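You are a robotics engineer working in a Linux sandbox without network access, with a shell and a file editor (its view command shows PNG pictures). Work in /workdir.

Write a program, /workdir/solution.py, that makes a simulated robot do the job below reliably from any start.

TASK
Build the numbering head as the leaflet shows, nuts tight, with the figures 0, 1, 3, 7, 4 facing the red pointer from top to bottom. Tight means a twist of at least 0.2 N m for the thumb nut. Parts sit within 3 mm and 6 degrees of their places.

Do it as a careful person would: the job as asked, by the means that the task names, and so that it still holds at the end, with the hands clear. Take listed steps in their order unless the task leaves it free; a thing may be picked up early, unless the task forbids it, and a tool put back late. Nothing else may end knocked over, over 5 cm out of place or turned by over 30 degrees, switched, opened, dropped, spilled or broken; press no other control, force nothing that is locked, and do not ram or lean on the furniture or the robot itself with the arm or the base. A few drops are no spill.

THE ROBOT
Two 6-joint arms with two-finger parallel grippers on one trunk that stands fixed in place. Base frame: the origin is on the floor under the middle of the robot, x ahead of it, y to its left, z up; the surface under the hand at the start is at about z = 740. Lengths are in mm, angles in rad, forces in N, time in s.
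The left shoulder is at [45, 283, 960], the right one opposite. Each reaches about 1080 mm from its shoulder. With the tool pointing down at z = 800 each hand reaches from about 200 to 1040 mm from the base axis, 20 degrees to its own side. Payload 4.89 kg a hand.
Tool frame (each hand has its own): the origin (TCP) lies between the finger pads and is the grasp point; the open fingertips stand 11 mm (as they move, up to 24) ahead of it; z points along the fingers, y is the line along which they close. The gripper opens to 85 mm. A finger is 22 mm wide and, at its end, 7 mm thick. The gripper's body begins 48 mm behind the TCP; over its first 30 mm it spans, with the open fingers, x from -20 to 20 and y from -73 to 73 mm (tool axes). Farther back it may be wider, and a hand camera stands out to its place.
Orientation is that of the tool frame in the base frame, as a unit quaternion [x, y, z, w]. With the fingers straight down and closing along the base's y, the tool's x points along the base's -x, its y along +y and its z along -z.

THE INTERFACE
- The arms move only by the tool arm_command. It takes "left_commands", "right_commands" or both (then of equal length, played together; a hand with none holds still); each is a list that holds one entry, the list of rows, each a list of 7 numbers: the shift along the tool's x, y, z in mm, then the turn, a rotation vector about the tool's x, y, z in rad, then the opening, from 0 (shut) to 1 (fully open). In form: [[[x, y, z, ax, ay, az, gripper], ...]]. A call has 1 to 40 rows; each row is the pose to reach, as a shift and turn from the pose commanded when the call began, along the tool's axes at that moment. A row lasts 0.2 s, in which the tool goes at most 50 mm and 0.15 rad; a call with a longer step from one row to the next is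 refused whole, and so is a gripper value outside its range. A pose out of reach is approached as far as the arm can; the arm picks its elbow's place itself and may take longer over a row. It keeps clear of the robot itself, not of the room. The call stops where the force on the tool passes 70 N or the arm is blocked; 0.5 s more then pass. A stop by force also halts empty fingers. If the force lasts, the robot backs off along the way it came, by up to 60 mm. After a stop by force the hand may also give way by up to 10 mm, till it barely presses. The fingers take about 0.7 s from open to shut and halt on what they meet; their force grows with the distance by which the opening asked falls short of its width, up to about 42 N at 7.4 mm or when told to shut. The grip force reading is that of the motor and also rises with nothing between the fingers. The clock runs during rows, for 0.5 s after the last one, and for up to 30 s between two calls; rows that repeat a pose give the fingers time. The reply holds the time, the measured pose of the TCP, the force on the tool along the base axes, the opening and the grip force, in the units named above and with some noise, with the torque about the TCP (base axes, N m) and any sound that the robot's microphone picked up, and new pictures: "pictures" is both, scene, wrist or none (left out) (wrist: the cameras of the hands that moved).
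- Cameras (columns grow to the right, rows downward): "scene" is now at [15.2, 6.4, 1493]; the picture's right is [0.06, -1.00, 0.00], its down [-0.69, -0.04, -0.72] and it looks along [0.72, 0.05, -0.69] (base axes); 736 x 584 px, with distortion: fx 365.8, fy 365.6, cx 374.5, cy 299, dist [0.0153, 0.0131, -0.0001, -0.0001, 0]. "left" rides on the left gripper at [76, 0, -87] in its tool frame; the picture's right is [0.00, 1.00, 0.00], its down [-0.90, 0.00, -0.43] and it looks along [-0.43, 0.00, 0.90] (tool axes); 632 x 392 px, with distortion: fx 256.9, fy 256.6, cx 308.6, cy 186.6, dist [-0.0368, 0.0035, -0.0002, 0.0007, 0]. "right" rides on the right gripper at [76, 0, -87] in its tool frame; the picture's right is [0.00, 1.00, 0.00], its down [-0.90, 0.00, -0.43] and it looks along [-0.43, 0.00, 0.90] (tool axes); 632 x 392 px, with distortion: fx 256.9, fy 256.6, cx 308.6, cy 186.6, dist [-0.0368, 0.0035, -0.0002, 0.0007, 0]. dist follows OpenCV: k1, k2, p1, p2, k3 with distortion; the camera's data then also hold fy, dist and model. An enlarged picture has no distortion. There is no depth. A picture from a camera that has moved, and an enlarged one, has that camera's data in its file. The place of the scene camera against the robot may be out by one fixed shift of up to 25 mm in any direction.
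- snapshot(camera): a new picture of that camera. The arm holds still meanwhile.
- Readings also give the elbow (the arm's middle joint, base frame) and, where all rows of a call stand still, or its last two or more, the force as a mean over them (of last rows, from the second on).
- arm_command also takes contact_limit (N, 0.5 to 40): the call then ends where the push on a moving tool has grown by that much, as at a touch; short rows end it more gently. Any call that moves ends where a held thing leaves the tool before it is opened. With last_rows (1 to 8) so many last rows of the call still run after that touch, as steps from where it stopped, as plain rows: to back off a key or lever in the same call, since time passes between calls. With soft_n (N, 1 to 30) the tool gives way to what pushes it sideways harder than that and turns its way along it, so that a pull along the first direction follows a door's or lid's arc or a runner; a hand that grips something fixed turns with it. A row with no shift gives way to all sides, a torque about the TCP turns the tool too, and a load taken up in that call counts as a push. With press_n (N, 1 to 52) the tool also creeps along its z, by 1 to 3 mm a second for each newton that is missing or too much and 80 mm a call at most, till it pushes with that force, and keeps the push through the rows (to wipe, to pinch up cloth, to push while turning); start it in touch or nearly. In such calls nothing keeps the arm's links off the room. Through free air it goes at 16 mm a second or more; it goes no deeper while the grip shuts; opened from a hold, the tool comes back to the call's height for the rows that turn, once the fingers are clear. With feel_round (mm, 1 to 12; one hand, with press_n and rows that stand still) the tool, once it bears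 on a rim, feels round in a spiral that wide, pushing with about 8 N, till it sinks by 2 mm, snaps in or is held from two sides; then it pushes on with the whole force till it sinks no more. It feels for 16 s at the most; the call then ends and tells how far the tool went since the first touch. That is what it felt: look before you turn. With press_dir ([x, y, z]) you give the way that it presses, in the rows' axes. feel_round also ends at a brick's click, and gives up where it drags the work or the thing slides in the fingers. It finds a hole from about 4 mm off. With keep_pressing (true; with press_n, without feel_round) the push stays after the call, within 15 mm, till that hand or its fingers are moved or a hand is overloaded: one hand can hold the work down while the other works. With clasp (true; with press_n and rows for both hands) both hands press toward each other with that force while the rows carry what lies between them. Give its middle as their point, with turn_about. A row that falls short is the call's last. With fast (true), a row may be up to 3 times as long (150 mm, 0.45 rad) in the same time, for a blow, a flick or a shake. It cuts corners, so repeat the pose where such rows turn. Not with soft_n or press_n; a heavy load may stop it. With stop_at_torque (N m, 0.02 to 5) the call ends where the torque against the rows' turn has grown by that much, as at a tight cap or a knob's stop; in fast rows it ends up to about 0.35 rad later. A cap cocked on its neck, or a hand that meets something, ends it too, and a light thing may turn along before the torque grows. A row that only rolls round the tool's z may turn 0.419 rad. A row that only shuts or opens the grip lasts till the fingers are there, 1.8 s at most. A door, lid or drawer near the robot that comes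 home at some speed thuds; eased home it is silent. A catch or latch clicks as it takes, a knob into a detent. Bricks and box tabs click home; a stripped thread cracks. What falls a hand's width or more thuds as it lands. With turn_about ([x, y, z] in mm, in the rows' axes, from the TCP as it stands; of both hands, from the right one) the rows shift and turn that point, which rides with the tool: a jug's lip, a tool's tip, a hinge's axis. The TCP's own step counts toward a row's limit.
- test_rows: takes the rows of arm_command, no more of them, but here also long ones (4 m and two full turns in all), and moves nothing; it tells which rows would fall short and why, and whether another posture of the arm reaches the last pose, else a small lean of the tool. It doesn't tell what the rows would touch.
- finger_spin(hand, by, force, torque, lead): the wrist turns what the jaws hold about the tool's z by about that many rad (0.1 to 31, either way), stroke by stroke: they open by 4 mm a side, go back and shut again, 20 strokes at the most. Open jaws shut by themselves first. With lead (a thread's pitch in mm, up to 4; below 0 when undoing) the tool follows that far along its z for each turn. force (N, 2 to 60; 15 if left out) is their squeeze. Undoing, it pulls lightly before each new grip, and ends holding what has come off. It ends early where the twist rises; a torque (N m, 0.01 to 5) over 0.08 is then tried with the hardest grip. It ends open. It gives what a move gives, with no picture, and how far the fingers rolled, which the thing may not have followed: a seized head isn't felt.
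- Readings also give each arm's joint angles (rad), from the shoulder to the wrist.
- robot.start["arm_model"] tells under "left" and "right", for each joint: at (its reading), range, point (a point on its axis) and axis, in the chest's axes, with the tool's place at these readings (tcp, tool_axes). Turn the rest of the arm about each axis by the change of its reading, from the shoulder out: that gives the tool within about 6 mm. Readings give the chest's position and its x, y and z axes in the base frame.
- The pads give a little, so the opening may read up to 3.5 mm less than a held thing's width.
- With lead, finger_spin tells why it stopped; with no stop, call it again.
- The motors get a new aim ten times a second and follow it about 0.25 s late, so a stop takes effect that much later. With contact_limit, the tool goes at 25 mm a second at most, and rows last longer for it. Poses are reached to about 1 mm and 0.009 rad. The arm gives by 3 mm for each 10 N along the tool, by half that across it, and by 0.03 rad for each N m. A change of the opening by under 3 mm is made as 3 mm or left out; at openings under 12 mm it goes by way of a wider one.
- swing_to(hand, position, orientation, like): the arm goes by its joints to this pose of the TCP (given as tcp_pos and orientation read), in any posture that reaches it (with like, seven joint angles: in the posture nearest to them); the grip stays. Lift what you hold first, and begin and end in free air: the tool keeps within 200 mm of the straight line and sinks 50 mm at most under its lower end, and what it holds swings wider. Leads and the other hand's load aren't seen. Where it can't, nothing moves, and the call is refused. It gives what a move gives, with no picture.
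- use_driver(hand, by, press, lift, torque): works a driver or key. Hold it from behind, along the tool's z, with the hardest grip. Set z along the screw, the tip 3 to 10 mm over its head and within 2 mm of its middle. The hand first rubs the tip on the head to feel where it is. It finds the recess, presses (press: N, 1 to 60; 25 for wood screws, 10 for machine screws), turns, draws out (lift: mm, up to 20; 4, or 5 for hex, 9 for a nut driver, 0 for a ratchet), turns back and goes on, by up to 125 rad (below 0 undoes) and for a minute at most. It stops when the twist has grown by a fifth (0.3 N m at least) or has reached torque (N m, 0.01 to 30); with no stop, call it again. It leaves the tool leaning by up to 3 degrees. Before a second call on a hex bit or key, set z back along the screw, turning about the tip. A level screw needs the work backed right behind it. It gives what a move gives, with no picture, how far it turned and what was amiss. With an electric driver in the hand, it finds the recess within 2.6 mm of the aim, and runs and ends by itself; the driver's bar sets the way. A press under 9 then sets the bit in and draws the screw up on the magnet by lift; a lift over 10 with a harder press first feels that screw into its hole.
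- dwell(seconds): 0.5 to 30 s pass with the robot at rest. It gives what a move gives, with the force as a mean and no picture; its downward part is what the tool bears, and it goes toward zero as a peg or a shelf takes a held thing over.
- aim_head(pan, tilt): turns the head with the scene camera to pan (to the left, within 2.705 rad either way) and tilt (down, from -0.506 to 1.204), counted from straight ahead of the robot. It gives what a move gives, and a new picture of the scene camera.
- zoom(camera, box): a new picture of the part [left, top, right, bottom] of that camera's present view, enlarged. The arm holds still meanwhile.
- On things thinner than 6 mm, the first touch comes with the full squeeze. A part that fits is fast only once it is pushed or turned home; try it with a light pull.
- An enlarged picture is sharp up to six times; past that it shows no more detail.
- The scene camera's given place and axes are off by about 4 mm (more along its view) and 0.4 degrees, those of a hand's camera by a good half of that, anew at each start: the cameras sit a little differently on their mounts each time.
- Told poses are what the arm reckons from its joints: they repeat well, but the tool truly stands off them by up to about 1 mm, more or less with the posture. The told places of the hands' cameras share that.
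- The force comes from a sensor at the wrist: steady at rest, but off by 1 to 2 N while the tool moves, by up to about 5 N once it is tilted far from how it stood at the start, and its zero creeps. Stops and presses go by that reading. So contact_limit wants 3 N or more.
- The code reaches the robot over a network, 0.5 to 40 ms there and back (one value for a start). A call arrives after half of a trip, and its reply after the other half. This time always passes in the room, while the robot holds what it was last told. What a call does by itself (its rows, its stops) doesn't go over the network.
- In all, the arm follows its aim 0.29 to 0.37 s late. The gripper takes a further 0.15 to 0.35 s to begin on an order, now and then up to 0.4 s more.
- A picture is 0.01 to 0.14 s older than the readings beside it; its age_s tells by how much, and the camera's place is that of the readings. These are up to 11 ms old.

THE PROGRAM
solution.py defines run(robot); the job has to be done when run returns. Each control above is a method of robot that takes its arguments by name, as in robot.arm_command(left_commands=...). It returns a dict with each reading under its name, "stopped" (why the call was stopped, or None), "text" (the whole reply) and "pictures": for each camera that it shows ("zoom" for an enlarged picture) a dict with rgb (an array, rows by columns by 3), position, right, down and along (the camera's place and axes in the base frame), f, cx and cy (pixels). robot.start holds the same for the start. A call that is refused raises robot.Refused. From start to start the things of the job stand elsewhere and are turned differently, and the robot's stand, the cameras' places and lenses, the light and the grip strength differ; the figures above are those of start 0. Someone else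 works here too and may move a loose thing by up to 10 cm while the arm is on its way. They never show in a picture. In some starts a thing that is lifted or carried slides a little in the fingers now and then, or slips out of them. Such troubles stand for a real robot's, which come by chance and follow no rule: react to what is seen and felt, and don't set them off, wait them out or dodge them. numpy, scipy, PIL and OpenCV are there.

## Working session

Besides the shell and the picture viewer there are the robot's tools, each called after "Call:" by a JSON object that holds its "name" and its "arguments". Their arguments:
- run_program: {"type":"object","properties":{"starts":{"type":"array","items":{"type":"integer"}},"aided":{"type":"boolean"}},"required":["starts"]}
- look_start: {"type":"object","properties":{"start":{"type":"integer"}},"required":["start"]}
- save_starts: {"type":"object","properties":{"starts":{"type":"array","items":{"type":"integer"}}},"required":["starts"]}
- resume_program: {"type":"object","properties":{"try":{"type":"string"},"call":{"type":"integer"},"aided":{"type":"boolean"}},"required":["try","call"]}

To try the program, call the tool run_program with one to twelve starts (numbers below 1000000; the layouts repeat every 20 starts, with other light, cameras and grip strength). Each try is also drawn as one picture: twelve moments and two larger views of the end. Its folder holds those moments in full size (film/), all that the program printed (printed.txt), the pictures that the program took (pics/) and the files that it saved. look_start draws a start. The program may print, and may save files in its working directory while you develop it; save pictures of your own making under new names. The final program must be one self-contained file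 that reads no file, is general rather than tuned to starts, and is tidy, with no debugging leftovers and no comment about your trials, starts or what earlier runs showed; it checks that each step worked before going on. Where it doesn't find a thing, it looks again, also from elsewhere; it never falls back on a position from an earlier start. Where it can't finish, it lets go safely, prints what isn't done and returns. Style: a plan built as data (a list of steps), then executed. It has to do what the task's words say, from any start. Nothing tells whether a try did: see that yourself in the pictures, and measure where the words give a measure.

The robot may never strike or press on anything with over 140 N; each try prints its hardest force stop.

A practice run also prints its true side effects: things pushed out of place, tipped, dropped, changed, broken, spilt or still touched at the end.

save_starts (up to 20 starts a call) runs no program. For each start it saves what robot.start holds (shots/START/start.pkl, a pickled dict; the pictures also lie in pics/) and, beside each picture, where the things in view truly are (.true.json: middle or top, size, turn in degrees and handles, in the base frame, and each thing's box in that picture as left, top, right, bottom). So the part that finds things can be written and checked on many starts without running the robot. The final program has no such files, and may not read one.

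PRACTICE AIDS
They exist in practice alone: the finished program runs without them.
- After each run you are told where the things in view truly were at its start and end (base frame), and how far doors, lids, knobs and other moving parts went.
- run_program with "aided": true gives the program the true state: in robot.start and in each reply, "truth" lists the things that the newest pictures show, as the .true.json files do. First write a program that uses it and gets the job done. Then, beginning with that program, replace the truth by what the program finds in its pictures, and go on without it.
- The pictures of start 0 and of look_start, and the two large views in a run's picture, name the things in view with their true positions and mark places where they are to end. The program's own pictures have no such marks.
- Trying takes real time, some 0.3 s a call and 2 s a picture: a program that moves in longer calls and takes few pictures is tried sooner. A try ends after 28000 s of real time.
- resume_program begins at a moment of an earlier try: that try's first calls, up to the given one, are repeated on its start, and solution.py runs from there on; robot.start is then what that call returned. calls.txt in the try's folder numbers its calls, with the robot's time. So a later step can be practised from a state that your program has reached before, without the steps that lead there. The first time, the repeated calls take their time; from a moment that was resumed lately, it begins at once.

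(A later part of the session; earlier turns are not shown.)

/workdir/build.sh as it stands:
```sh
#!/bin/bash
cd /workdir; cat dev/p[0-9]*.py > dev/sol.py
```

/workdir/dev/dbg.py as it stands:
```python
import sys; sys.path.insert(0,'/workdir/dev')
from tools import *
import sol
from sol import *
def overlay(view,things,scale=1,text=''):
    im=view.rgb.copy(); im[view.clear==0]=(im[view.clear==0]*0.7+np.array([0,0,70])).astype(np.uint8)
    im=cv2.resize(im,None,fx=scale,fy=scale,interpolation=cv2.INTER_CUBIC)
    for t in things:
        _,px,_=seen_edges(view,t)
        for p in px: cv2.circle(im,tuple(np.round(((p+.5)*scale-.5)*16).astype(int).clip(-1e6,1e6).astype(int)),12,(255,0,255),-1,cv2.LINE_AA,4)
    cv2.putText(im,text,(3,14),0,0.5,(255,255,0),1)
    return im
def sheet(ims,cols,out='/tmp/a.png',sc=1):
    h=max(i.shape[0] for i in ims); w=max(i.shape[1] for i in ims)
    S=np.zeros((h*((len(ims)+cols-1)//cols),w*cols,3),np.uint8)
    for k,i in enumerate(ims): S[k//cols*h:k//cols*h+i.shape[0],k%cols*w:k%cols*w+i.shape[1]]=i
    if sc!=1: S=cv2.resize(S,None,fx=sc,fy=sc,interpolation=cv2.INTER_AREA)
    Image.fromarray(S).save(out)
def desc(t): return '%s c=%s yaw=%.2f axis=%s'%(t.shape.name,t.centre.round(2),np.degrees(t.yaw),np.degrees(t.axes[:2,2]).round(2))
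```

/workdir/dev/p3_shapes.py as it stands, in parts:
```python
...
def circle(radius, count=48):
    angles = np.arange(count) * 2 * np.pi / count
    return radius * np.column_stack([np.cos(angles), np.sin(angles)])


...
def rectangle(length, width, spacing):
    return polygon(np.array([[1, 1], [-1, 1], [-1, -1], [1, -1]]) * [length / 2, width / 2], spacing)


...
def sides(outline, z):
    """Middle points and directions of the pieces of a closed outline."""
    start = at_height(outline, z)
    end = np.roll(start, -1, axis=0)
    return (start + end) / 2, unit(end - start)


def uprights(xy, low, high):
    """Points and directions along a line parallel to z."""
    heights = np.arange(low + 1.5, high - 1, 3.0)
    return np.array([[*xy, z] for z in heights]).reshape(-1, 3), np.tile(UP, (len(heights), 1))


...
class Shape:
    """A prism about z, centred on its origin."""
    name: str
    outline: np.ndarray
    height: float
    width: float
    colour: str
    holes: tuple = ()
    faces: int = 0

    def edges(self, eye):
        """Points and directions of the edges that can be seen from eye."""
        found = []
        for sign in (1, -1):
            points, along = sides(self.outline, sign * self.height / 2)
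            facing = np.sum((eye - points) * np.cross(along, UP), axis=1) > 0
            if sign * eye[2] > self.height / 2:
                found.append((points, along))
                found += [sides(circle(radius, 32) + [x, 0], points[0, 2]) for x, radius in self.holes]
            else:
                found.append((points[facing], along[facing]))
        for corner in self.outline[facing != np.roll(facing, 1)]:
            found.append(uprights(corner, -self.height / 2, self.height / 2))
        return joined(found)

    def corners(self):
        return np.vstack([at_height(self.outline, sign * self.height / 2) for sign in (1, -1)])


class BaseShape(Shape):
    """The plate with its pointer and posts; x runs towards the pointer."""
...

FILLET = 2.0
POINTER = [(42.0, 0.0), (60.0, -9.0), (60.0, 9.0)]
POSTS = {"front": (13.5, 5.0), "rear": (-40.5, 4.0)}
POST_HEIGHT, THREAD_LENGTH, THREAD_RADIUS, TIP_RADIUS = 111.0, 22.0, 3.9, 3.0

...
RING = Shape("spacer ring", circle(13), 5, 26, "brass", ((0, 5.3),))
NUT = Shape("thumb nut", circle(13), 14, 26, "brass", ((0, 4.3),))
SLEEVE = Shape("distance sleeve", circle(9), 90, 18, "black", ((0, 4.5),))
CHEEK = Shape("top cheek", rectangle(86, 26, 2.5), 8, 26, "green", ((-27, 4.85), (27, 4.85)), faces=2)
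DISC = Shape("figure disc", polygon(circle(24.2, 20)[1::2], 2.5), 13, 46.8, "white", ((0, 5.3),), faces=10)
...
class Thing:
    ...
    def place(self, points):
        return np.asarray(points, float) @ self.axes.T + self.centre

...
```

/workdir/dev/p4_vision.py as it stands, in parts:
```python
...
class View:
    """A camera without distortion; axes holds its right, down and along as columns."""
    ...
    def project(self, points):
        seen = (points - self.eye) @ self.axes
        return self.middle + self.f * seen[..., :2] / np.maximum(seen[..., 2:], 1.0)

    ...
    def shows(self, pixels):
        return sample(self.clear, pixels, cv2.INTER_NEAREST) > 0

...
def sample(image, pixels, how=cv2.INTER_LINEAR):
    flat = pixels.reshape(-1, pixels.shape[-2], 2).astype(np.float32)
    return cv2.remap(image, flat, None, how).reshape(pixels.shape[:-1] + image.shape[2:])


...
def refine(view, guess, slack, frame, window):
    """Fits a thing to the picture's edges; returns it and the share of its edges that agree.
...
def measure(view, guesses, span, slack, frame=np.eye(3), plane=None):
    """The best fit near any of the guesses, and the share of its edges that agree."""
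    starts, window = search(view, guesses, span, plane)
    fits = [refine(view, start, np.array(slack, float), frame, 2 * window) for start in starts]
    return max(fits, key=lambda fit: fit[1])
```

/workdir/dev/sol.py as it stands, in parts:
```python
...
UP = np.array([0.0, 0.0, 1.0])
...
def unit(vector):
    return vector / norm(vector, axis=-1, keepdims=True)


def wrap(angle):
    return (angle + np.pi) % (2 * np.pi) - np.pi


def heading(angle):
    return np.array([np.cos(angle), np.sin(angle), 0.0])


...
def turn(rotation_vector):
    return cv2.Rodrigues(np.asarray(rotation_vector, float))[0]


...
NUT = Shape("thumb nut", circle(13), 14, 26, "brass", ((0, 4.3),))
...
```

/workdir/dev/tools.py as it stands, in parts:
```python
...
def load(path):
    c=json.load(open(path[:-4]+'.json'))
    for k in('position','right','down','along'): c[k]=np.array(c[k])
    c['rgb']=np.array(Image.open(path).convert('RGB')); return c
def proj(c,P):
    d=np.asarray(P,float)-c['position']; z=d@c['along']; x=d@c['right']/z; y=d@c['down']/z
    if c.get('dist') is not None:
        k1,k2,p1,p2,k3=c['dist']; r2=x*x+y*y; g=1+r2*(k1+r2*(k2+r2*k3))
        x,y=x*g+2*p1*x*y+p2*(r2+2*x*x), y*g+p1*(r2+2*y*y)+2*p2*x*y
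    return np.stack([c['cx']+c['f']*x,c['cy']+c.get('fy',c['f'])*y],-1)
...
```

View /tmp/a.png

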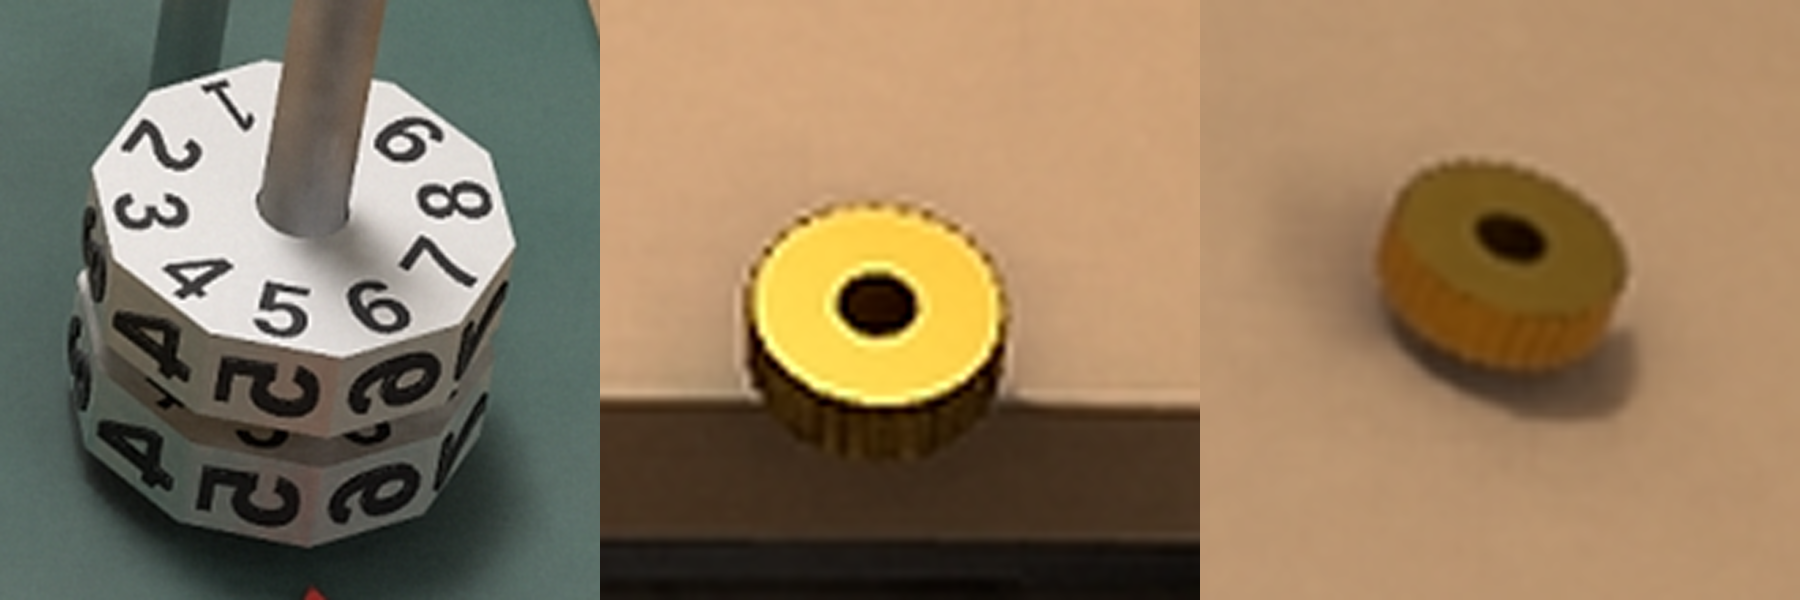

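```bash
cd /workdir && python - <<'E'
import re
s=open('dev/p3_shapes.py').read()
s=s.replace('''    """A prism about z, centred on its origin."""''','''    """A prism about z, centred on its origin; its lowest part may be a narrower foot."""''')
s=s.replace('''    faces: int = 0

''','''    faces: int = 0
    foot: float = 0.0

''')
s=s.replace('''        found = []
        for sign in (1, -1):
            points, along = sides(self.outline, sign * self.height / 2)
''','''        found, top, bottom = [], self.height / 2, self.foot - self.height / 2
        for sign, z in ((1, top), (-1, bottom)):
            points, along = sides(self.outline, z)
''')
s=s.replace("if sign * eye[2] > self.height / 2:","if sign * (eye[2] - z) > 0:")
s=s.replace("[x, 0], points[0, 2]) for x","[x, 0], z) for x")
s=s.replace("found.append(uprights(corner, -self.height / 2, self.height / 2))","found.append(uprights(corner, bottom, top))")
s=s.replace('''((0, 4.3),))''','''((0, 4.3),), foot=4)''')
open('dev/p3_shapes.py','w').write(s)
E
./build.sh; cat > dev/t1.py <<'E'
import sys; sys.path.insert(0,'dev')
from dbg import *
P='runs/003_start0/pics/%03d_zoom.png'
def V(n): return View(load(P%n))
def Rz(d): return turn([0,0,np.radians(d)])
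v=V(26)
for r in(12.6,12.8,13):
  for foot in(3,4,5):
    sh=Shape('n',circle(r),14,26,'brass',((0,4.3),),foot=foot)
    t,q=measure(v,[Thing(sh,np.array([654,-322,747.]))],8,[5,5,3,1e-4,1e-4,1e-4]); print(r,foot,desc(t),round(q,3))
v=V(28)
for h in(5,6,7,8):
    sh=Shape('c',CHEEK.outline,h,26,'green',CHEEK.holes)
    t,q=measure(v,[Thing(sh,np.array([638,104,740.+h/2]),Rz(245))],8,[5,5,3,1e-4,1e-4,.1]); print(h,desc(t),round(q,3))
vs=[V(n) for n in(3,4,7,8,10,11,15,16,18,19)]
def base():
    out=[]
    for v in vs:
        t,q=measure(v,[Thing(sol.BASE,np.array([748,-120,749.]),Rz(-172))],6,[5,5,3,.01,.01,.05]); out.append([*t.place([13.5,0,120]),*np.degrees(t.axes[:2,2]),np.degrees(t.yaw),q])
    return np.array(out)
o=base(); print(o)
for name,vals in(('FILLET',(1,3,4)),('POST_HEIGHT',(110,112)),('TIP_RADIUS',(2.8,3.2)),('THREAD_RADIUS',(3.7,4.0))):
    old=getattr(sol,name)
    for x in vals: setattr(sol,name,x); o=base(); print(name,x,o.mean(0).round(3),o[:,-1].mean().round(3))
    setattr(sol,name,old)
E
python dev/t1.py
```

```text
12.6 3 n c=[ 651.41 -322.84  750.24] yaw=-0.00 axis=[-0.  0.] 0.648
12.6 4 n c=[ 651.39 -322.85  750.27] yaw=-0.00 axis=[-0.  0.] 0.667
12.6 5 n c=[ 651.37 -322.84  750.29] yaw=-0.00 axis=[ 0. -0.] 0.673
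12.8 3 n c=[ 652.58 -322.88  748.45] yaw=-0.00 axis=[-0. -0.] 0.738
12.8 4 n c=[ 652.58 -322.88  748.45] yaw=-0.00 axis=[ 0. -0.] 0.762
12.8 5 n c=[ 652.55 -322.88  748.49] yaw=0.00 axis=[ 0. -0.] 0.754
13 3 n c=[ 653.67 -322.91  746.79] yaw=0.00 axis=[ 0. -0.] 0.765
13 4 n c=[ 653.67 -322.91  746.79] yaw=0.00 axis=[ 0. -0.] 0.792
13 5 n c=[ 653.65 -322.91  746.8 ] yaw=-0.00 axis=[0. 0.] 0.769
5 c c=[637.24 102.68 745.16] yaw=-114.92 axis=[ 0. -0.] 0.689
6 c c=[637.23 102.68 744.66] yaw=-114.92 axis=[ 0. -0.] 0.697
7 c c=[637.12 102.7  744.27] yaw=-114.91 axis=[ 0. -0.] 0.799
8 c c=[637.39 102.67 743.48] yaw=-114.94 axis=[ 0. -0.] 0.802
[[ 734.11 -122.68  868.25   -0.13    0.05 -172.19    0.84]
 [ 734.18 -122.68  868.15   -0.11    0.04 -172.19    0.82]
 [ 734.31 -122.61  869.13   -0.18    0.08 -172.27    0.85]
 [ 734.49 -122.43  868.66   -0.25    0.08 -172.37    0.8 ]
 [ 734.75 -121.62  869.     -0.17    0.1  -172.28    0.74]
 [ 734.71 -121.53  868.74   -0.26    0.08 -172.37    0.68]
 [ 732.83 -122.16  869.47   -0.09    0.03 -172.28    0.74]
 [ 733.14 -122.54  868.51   -0.2     0.09 -172.14    0.72]
 [ 732.79 -121.62  869.25   -0.08    0.01 -172.12    0.73]
 [ 732.71 -121.58  869.01   -0.2     0.36 -172.26    0.72]]
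FILLET 1 [ 733.94 -122.12  868.47   -0.06    0.12 -172.24    0.73] 0.727
FILLET 3 [ 733.66 -122.15  869.05   -0.28    0.07 -172.25    0.79] 0.788
FILLET 4 [ 733.55 -122.16  869.29   -0.37    0.05 -172.25    0.79] 0.789
POST_HEIGHT 110 [ 733.94 -122.17  869.22   -0.07    0.1  -172.23    0.72] 0.724
POST_HEIGHT 112 [ 733.64 -122.15  868.13   -0.31    0.08 -172.25    0.78] 0.782
TIP_RADIUS 2.8 [ 733.85 -122.11  868.64   -0.17    0.11 -172.26    0.75] 0.746
TIP_RADIUS 3.2 [ 733.8  -122.19  868.58   -0.2     0.07 -172.23    0.74] 0.739
THREAD_RADIUS 3.7 [ 733.8  -122.13  868.79   -0.17    0.09 -172.24    0.75] 0.747
THREAD_RADIUS 4.0 [ 733.81 -122.14  868.79   -0.17    0.1  -172.25    0.77] 0.765
```

```bash
cd /workdir && cat > dev/t2.py <<'E'
import sys; sys.path.insert(0,'dev')
from dbg import *
P='runs/003_start0/pics/%03d_zoom.png'
def Rz(d): return turn([0,0,np.radians(d)])
vs=[View(load(P%n)) for n in(3,4,7,8,10,11,15,16,18,19)]
g=[measure(v,[Thing(sol.BASE,np.array([748,-120,749.]),Rz(-172))],6,[5,5,3,.01,.01,.05])[0] for v in vs]
par=dict(H=18,F=3,px0=42,px1=60,pw=9,pz=1,tr=3,th=3.9,fr=5,rr=4,fx=13.5,tl=22)
step=dict(H=1,F=.5,px0=.5,px1=.5,pw=.5,tr=.15,th=.1,fr=.1,rr=.1,fx=.25,tl=1)
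def ev(p):
    sol.FILLET=p['F']; sol.POINTER=[(p['px0'],0),(p['px1'],-p['pw']),(p['px1'],p['pw'])]; sol.POST_HEIGHT=129-p['H']; sol.TIP_RADIUS=p['tr']; sol.THREAD_RADIUS=p['th']; sol.THREAD_LENGTH=p['tl']
    sol.POSTS={'front':(p['fx'],p['fr']),'rear':(p['fx']-54,p['rr'])}
    B=BaseShape('b',rectangle(130,110,4.),p['H'],110,'green'); out=[]
    for v,t in zip(vs,g):
        t,q=refine(v,Thing(B,t.centre+[0,0,(p['H']-18)/2],t.axes),np.array([5,5,3,.01,.01,.05]),np.eye(3),4); out.append([*t.place([p['fx'],0,129-p['H']/2]),*np.degrees(t.axes[:2,2]),np.degrees(t.yaw),q])
    return np.array(out)
best=ev(par)[:,-1].mean()
for it in range(3):
    for k,s in step.items():
        for d in(s,-s):
            p={**par,k:par[k]+d}; q=ev(p)[:,-1].mean()
            if q>best+5e-4: best,par=q,p; break
    print(best,par)
print(ev(par))
E
python dev/t2.py
```

```text
0.8168548921022041 {'H': 18, 'F': 3.5, 'px0': 41.5, 'px1': 60, 'pw': 9.5, 'pz': 1, 'tr': 3, 'th': 4.0, 'fr': 5, 'rr': 3.9, 'fx': 13.75, 'tl': 21}
0.8246007418697514 {'H': 18, 'F': 3.5, 'px0': 41.0, 'px1': 60, 'pw': 9.0, 'pz': 1, 'tr': 3, 'th': 4.0, 'fr': 5, 'rr': 3.9, 'fx': 14.0, 'tl': 20}
0.8246007418697514 {'H': 18, 'F': 3.5, 'px0': 41.0, 'px1': 60, 'pw': 9.0, 'pz': 1, 'tr': 3, 'th': 4.0, 'fr': 5, 'rr': 3.9, 'fx': 14.0, 'tl': 20}
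[[ 733.58 -122.62  868.98   -0.21    0.09 -172.23    0.88]
 [ 733.47 -122.63  869.1    -0.18    0.09 -172.22    0.85]
 [ 734.22 -122.72  869.34   -0.22   -0.07 -172.29    0.89]
 [ 734.2  -122.77  869.28   -0.25   -0.09 -172.32    0.85]
 [ 734.8  -121.8   869.34   -0.05   -0.14 -172.32    0.83]
 [ 734.83 -121.86  869.3    -0.07   -0.16 -172.29    0.74]
 [ 732.93 -122.22  869.3    -0.17    0.24 -172.24    0.8 ]
 [ 732.9  -122.23  869.18   -0.2     0.24 -172.17    0.79]
 [ 732.82 -121.43  869.59    0.03    0.29 -172.19    0.81]
 [ 732.77 -121.37  869.46    0.01    0.38 -172.28    0.8 ]]
```

```bash
cd /workdir && sed -i 's/^FILLET = 2.0/FILLET = 3.5/; s/^POINTER = .*/POINTER = [(41.0, 0.0), (60.0, -9.0), (60.0, 9.0)]/; s/^POSTS = .*/POSTS = {"front": (14.0, 5.0), "rear": (-40.0, 3.95)}/; s/111.0, 22.0, 3.9, 3.0/111.0, 20.0, 4.0, 3.0/' dev/p3_shapes.py && cat > dev/t3.py <<'E'
import sys; sys.path.insert(0,'dev')
from dbg import *
P='runs/003_start0/pics/%03d_zoom.png'
def Rz(d): return turn([0,0,np.radians(d)])
v=View(load(P%35)); t,q=measure(v,[Thing(DISC,np.array([658,210,746.5]),Rz(-23))],6,[5,5,3,.01,.01,.1]); print(desc(t),q)
ims=[]
for k in range(10):
    a=k*np.pi/5
    r,s=np.meshgrid(np.arange(10,24,.05),np.arange(-6,6,.05),indexing='ij')
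    pts=r[...,None]*heading(a)+s[...,None]*heading(a+np.pi/2)+6.5*UP
    im=sample(v.rgb,v.project(t.place(pts)))
    g=im.mean(2)<0.6*np.median(im.mean(2)); g[:, :40]=0; g[:,-40:]=0; g[-25:]=0
    ys,xs=np.nonzero(g); print(k,10+ys.min()*.05,10+ys.max()*.05,-6+xs.min()*.05,-6+xs.max()*.05)
    ims.append(im)
sheet(ims,10,sc=.6)
E
./build.sh; python dev/t3.py
```

```text
figure disc c=[656.92 209.6  746.8 ] yaw=-22.98 axis=[0.12 0.09] 0.8810693494429971
0 13.4 21.55 -2.8499999999999996 2.9000000000000004
1 13.4 21.6 -1.5499999999999998 1.5500000000000007
2 13.4 21.65 -2.8499999999999996 2.8499999999999996
3 13.4 21.65 -2.9 2.8499999999999996
4 13.35 21.6 -2.9499999999999997 2.8499999999999996
5 13.35 21.55 -2.8499999999999996 2.8499999999999996
6 13.35 21.6 -2.8499999999999996 2.9000000000000004
7 13.35 21.6 -2.8499999999999996 2.8499999999999996
8 13.4 21.55 -2.8 2.8499999999999996
9 13.4 21.6 -2.8499999999999996 2.9000000000000004
```

View /tmp/a.png

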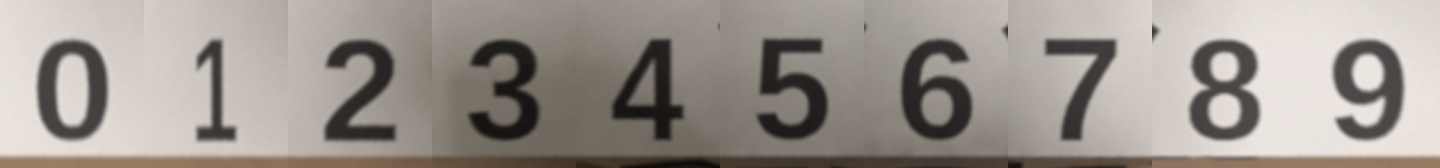

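```bash
cd /workdir && cat >> dev/p4_vision.py <<'E'
def drawn_figures():
    """The figures 0 to 9 as they are printed on a disc, 4 pixels to the mm."""
    cells = np.zeros((10, 40, 30), np.float32)
    for figure, cell in enumerate(cells):
        page = cv2.putText(np.zeros((150, 150), np.uint8), str(figure), (20, 120), cv2.FONT_HERSHEY_SIMPLEX, 4, 1, 15)
        left, top, width, height = cv2.boundingRect(page)
        half = 6 if figure == 1 else 11
        cell[4:36, 15 - half:15 + half] = cv2.resize(page[top:top + height, left:left + width], (2 * half, 32))
        cell[:] = cv2.GaussianBlur(cell, (0, 0), 1.5)
    return cells.reshape(10, -1)


FIGURES = drawn_figures()
FIGURE_STEP = np.pi / 5


def read_disc(view, disc):
    """The disc with its x turned to the figure 0, and how much better that fits than any other way."""
    out, aside = np.meshgrid(17.5 + (np.arange(40) - 19.5) / 4, (np.arange(30) - 14.5) / 4, indexing="ij")
    cell = np.column_stack([out.ravel(), aside.ravel(), np.full(out.size, DISC.height / 2)])
    pixels = np.array([view.project(disc.place(cell @ turn(k * FIGURE_STEP * UP).T)) for k in range(10)])
    shown = view.shows(pixels).all(axis=1)
    if shown.sum() < 4:
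        return disc, 0.0
    ink, drawn = (unit(cells - cells.mean(axis=1, keepdims=True) + 1e-6)
                  for cells in (-sample(view.smooth, pixels).sum(axis=2), FIGURES))
    scores = np.array([np.sum(ink * np.roll(drawn, k, axis=0), axis=1)[shown].mean() for k in range(10)])
    second, best = np.argsort(scores)[-2:]
    return Thing(DISC, disc.centre, disc.axes @ turn(best * FIGURE_STEP * UP)), float(scores[best] - scores[second])


E
./build.sh; cat > dev/t3.py <<'E'
import sys; sys.path.insert(0,'dev')
from dbg import *
P='runs/003_start0/pics/%03d_zoom.png'
def Rz(d): return turn([0,0,np.radians(d)])
for n,c in((35,(658,210)),(37,(772,165)),(10,(718,32))):
    v=View(load(P%n)); t,q=measure(v,[Thing(DISC,np.array([*c,746.5]),Rz(a)) for a in(0,12,24)],6,[5,5,3,.01,.01,.1]); t,m=read_disc(v,t); print(desc(t),q,m)
for s in(3,14,18):
    pics,tr=pickle.load(open(f'runs/009_start{s}/survey.pkl','rb'))
    for p,T in zip(pics[2:],tr[2:]):
        v=View(p)
        for d in T:
            if d['name']=='figure disc':
                t,q=measure(v,[Thing(DISC,np.array(d['centre'],float),Rz(a)) for a in(0,12,24)],45,[5,5,.1,.01,.01,.1]); t,m=read_disc(v,t); print(s,(t.centre-d['centre']).round(1),round(np.degrees(wrap(t.yaw-np.radians(d['yaw']-90))),1),round(q,2),round(m,2))
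E
python dev/t3.py
```

```text
figure disc c=[656.91 209.6  746.81] yaw=-22.99 axis=[0.13 0.08] 0.8806849375230819 0.331988662481308
figure disc c=[770.51 164.47 746.72] yaw=-17.61 axis=[0.09 0.03] 0.8533855479198871 0.3229023516178131
figure disc c=[719.48  30.84 747.76] yaw=-146.21 axis=[ 0.05 -0.34] 0.7536367278205126 0.2666756510734558
3 [28.2  6.   0. ] 0.3 0.75 0.17
3 [-46.1 -46.1   0. ] 49.0 0.0 0.0
3 [29.1 12.4  0. ] -2.7 0.69 0.12
3 [15.2 -2.5  0. ] -10.0 0.0 0.0
3 [-46.8 -46.8   0. ] 177.0 0.0 0.0
3 [-45.7 -45.7   0. ] 173.0 0.0 0.0
3 [30.  20.3  0. ] -7.0 0.7 0.02
3 [29.1 12.4  0. ] 43.2 0.72 0.02
3 [30.7 16.9  0. ] 2.3 0.72 0.08
3 [34.5 18.9  0. ] -2.9 0.72 0.09
14 [27.1  1.6  0. ] -0.4 0.77 0.21
14 [28.5  1.8  0. ] 0.0 0.77 0.19
14 [29.1 -0.   0. ] -2.2 0.76 0.13
14 [28.5  1.2  0. ] -1.7 0.72 0.16
14 [-46.8 -46.8   0. ] 135.0 0.0 0.0
14 [27.2  1.4  0. ] 61.9 0.78 0.02
14 [28.7  2.1  0. ] -0.4 0.79 0.18
14 [29.3  0.   0. ] -2.4 0.8 0.11
14 [28.6  1.5  0. ] 21.4 0.76 0.0
14 [30.6  8.   0. ] -1.5 0.73 0.2
18 [18.8  8.6  0. ] -4.4 0.67 0.07
18 [18.6  5.4  0. ] 5.5 0.68 0.01
18 [16.7 11.9  0. ] -110.1 0.73 0.0
18 [17.6 11.1  0. ] -0.5 0.69 0.19
18 [20.7 12.3  0. ] -3.4 0.69 0.06
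18 [16.3 10.9  0. ] 43.0 0.0 0.0
18 [-46.7 -46.7   0. ] 164.0 0.0 0.0
18 [16.8 13.1  0. ] 164.8 0.66 0.01
18 [17.2 11.2  0. ] 133.8 0.7 0.0
18 [21.  12.2  0. ] -3.6 0.71 0.05
```

```bash
cd /workdir && cat > dev/t4.py <<'E'
import sys; sys.path.insert(0,'dev')
from dbg import *
X,Y=np.meshgrid(np.arange(1300,520,-2.),np.arange(850,-800,-2.),indexing='ij')
G=np.stack([X,Y,0*X+748],-1)
rows=[]
for s in(3,5,6,7,14,15,18):
    pics,tr=pickle.load(open(f'runs/009_start{s}/survey.pkl','rb'))
    out=np.zeros(G.shape,np.float32); rgb=np.zeros(G.shape,np.float32); best=np.zeros(X.shape)
    for p in pics[1:]:
        v=View(p); px=v.project(G); im=sample(v.smooth,px); m=np.minimum(px,v.size-px).min(-1)
        L=np.log(im+8); F=np.stack([L[...,0]-L[...,1],L[...,1]-L[...,2],L.mean(-1)],-1)
        core=(m>0)&(X>680)&(X<1000)&(abs(Y)<450); ref=np.median(F[core],0)
        k=m>best; best[k]=m[k]; out[k]=(F-ref)[k]; rgb[k]=im[k]
    print(s,ref)
    vis=np.stack([128+out[...,0]*400,128+out[...,1]*300,128+out[...,2]*100],-1).clip(0,255).astype(np.uint8)
    rows+=[rgb.astype(np.uint8),vis]
    pickle.dump((out,rgb),open(f'/tmp/map{s}.pkl','wb'))
sheet(rows[:2]+rows[4:6]+rows[8:10]+rows[12:],2)
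E
python dev/t4.py
```

```text
3 [0.24 0.33 4.86]
5 [0.22 0.31 4.8 ]
6 [0.21 0.33 4.8 ]
7 [0.16 0.23 4.78]
14 [0.24 0.31 5.08]
15 [0.18 0.29 4.7 ]
18 [0.23 0.26 4.78]
```

View /tmp/a.png

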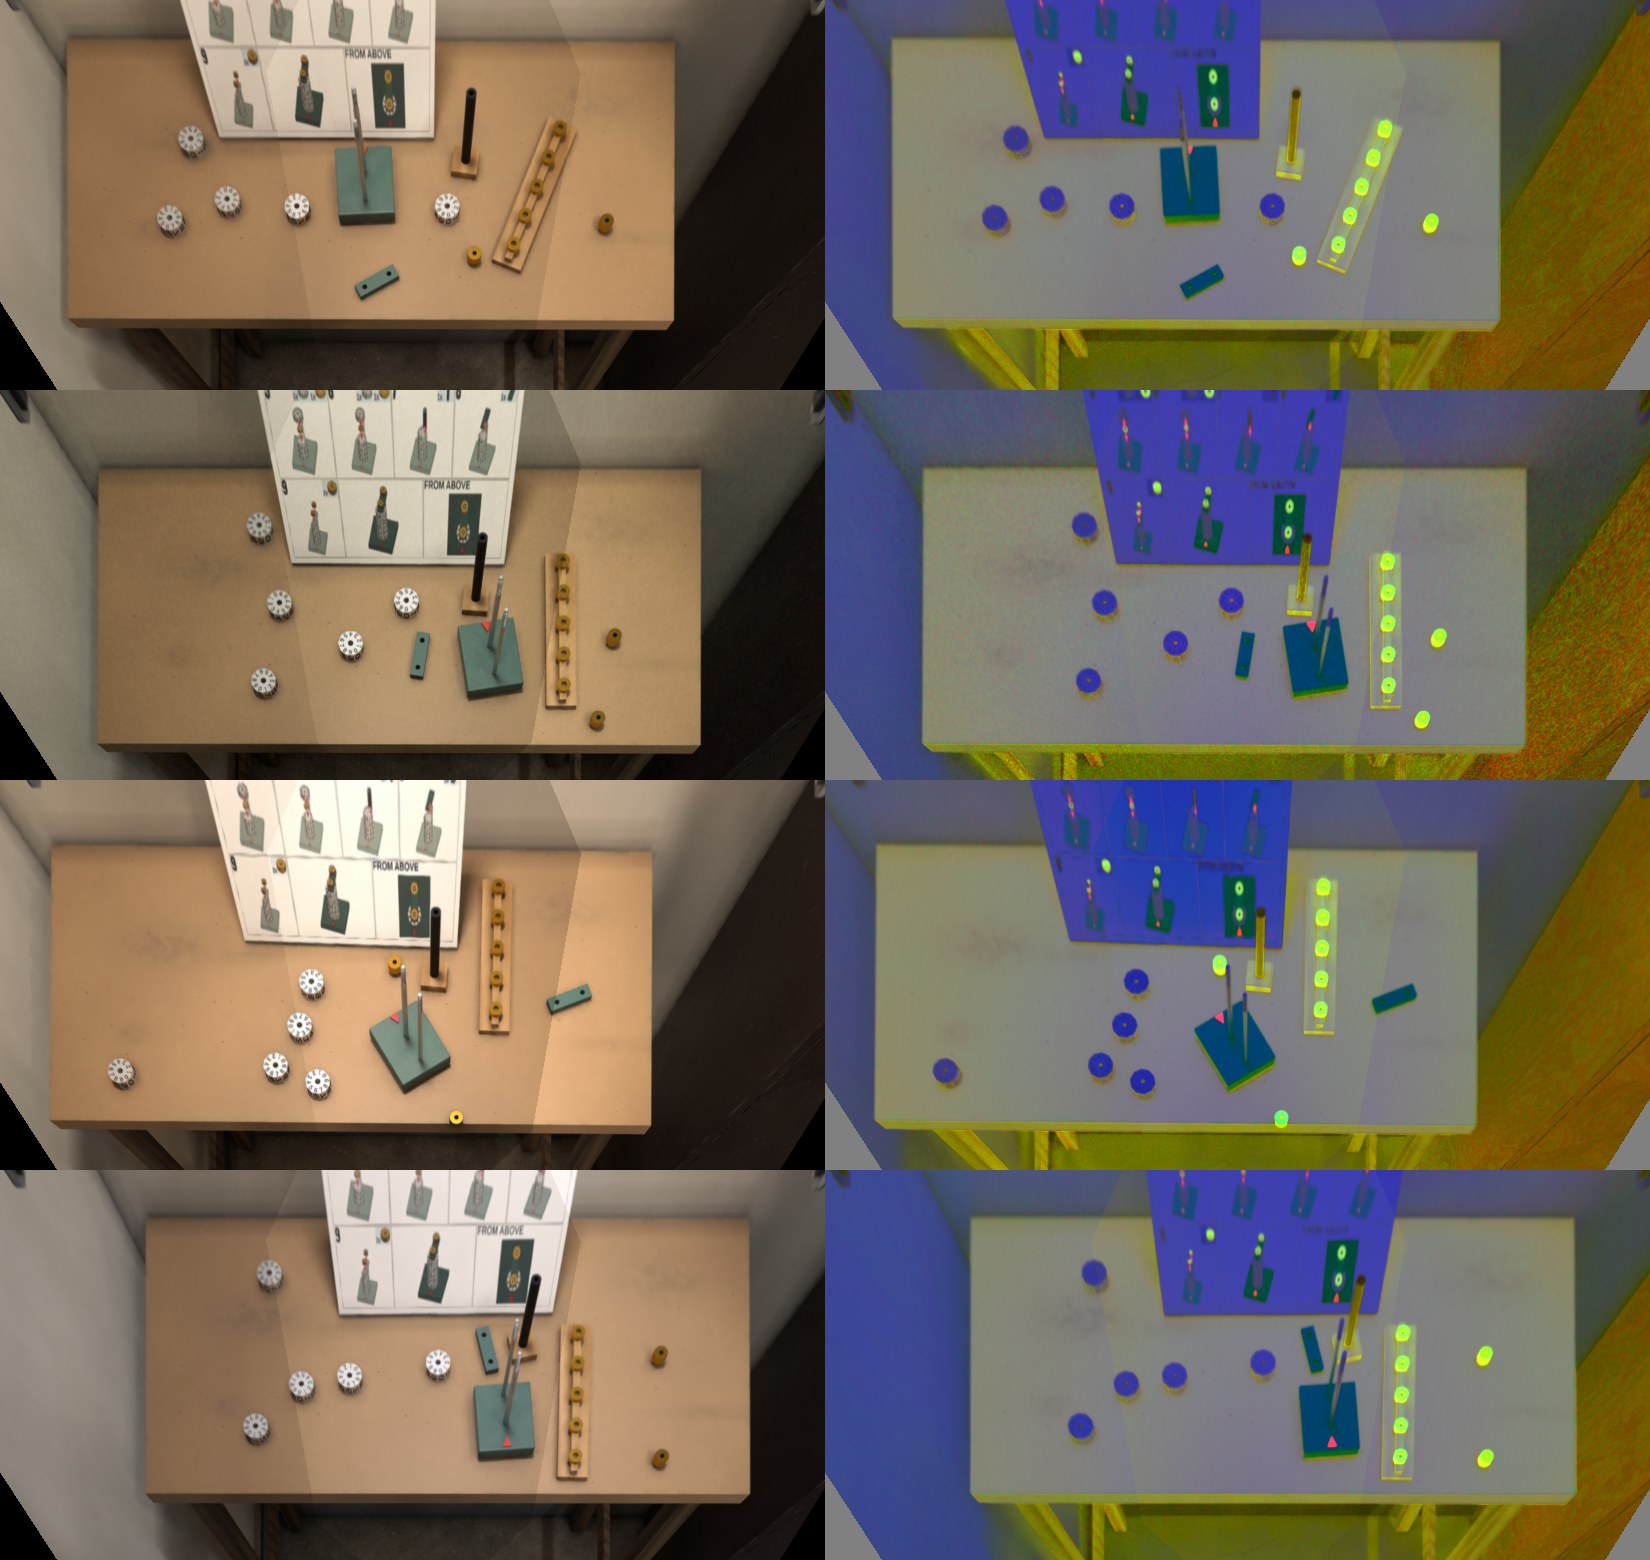

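```bash
cd /workdir
python - <<'E'
import pickle,json,glob,numpy as np
names=set()
for s in range(21):
    st=pickle.load(open(f'shots/{s}/start.pkl','rb'))
    out=[]
    for f in glob.glob(f'shots/{s}/pics/*.true.json'):
        for t in json.load(open(f))['things']:
            names.add(t['name'])
            if 'leaf' in t['name'] and not out: out.append((t['centre'],t['size'],t['yaw'],t['tilt']))
    if s<6 or out: print(s,st['chest position'],out)
print(names)
print([ (j['range']) for j in st['arm_model']['left']['joints']] if 'joints' in st['arm_model']['left'] else st['arm_model']['left'])
for s in(3,5,6,7,14,15,18):
    pics,tr=pickle.load(open(f'runs/009_start{s}/survey.pkl','rb'))
    print(s,[(t['name'],t['centre'],t['size'],t['yaw'],t['tilt']) for t in tr[0] if t['name'] not in('spacer ring','figure disc','thumb nut','top cheek','distance sleeve','numbering head base','spacer board')])
E
```

```text
0 [0.1, -0.0, 960.1] []
1 [-0.1, -0.2, 960.0] []
2 [-0.0, -0.1, 959.9] []
3 [0.1, -0.1, 960.0] []
4 [0.1, -0.1, 960.2] []
5 [0.1, 0.1, 960.1] []
{'figure disc', 'spacer board', 'spacer ring', 'top cheek', 'peg stand', 'thumb nut', 'numbering head base', 'distance sleeve'}
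{'at': [0.2604, 0.11816, 0.0, 1.69367, 1.81392, 1.57062, 0.26058], 'range': [[-2.96706, 2.96706], [-1.65806, 1.95477], [0.0, 0.0], [0.03491, 2.86234], [-1.15192, 4.76475], [-2.96706, 2.96706], [-3.05433, 3.05433]], 'point': [[60.0, 420.0, 0.0], [24.5, 286.7, 0.0], [24.5, 286.7, 0.0], [106.6, 400.3, 422.0], [474.5, 302.3, 328.5], [441.8, 179.6, 328.5], [538.6, 153.8, 228.7]], 'axis': [[0.0, 0.0, -1.0], [0.2575, 0.9663, 0.0], [0.0, 0.0, 0.0], [0.2575, 0.9663, 0.0], [-0.2575, -0.9663, 0.0], [0.9663, -0.2575, 0.002], [-0.0019, 0.0007, 1.0]], 'slides': [False, False, False, False, False, False, False], 'tcp': [538.8, 153.7, 86.6], 'tool_axes': [[-1.0, -0.0001, -0.0019], [-0.0001, 1.0, -0.0007], [0.0019, -0.0007, -1.0]]}
3 []
5 []
6 []
7 []
14 []
15 []
18 []
```

```bash
cd /workdir && cat > dev/t5.py <<'E'
import sys; sys.path.insert(0,'dev')
from dbg import *
from scipy.optimize import least_squares
ims=[]
for s in(3,5,6,7,14,15,18):
    pics,tr=pickle.load(open(f'runs/009_start{s}/survey.pkl','rb'))
    c=load(f'runs/009_start{s}/pics/003_scene.png')
    # scene shift from discs
    obs=[]
    for p,T in zip(pics[1:],tr[1:]):
        v=View(p)
        for d in T:
            if d['name'] in('figure disc','thumb nut'):
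                sh=DISC if 'disc' in d['name'] else NUT
                t,q=measure(v,[Thing(sh,np.array(d['centre'],float),turn([0,0,np.radians(d['yaw']-90)]))],45,[5,5,.1,.01,.01,.1])
                if q>.62: obs.append((t.centre,np.array(d['centre'],float)))
    r=least_squares(lambda e:np.concatenate([np.cross(unit(a-v.eye),b-v.eye-e) for a,b in obs]),np.zeros(3),loss='soft_l1')
    c['position']=c['position']+r.x
    im=cv2.resize(c['rgb'],None,fx=3,fy=3,interpolation=cv2.INTER_CUBIC).astype(np.float32)
    m=(im[...,2]>0.8*np.percentile(im[200:1000,700:1500,2],97)).astype(np.uint8); m=cv2.morphologyEx(m,cv2.MORPH_CLOSE,np.ones((9,9))); m[:,:650]=0; m[:,1600:]=0; m[:300]=0
    k=max(cv2.findContours(m,0,1)[0],key=cv2.contourArea); h=cv2.convexHull(k); q=cv2.approxPolyN(h,4)[0].reshape(4,2); q=(q+.5)/3-.5
    q=q[np.argsort(q[:,1])]; q=np.vstack([q[:2][np.argsort(q[:2,0])],q[2:][np.argsort(q[2:,0])]])
    def corners(p):
        x,y,a,W,H,l=p; u=heading(a)*np.sin(l)+UP*np.cos(l); w=heading(a+np.pi/2); o=np.array([x,y,740])
        return np.array([o+w*W/2+u*H,o-w*W/2+u*H,o+w*W/2,o-w*W/2])
    f=least_squares(lambda p:(proj(c,corners(p))-q).ravel(),[950,0,0,420,297,.4])
    print(s,r.x.round(1),np.abs(r.fun).max().round(1),f.x[:2].round(0),np.degrees(f.x[[2,5]]).round(1),f.x[3:5].round(0),np.abs(f.fun).max().round(1))
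    ims.append(c['rgb'][100:400,200:560])
sheet(ims,4,sc=1.3)
E
python dev/t5.py
```

```text
3 [ -7.7  -6.7 -18.6] 1.5 [1012.  190.] [-0.3 29.6] [424. 300.] 0.3
5 [ -5.6 -14.6 -21.8] 1.6 [941. -55.] [ 3.2 27.6] [422. 302.] 0.3
6 [  8.6  -2.8 -13.5] 0.9 [960.  53.] [-0.4 27.9] [421. 300.] 0.2
7 [ -2.3  -9.1 -20.4] 3.2 [942. 135.] [ 1.4 25.9] [421. 302.] 0.2
14 [-17.8   2.2 -10.3] 2.9 [955. 153.] [-2.4 28. ] [422. 302.] 0.1
15 [-15.6   9.8 -16.3] 0.6 [955. -75.] [-1.9 29.3] [423. 302.] 0.0
18 [ -0.8  -6.  -15. ] 0.8 [1008.  -46.] [ 0.8 29.6] [423. 302.] 0.1
```

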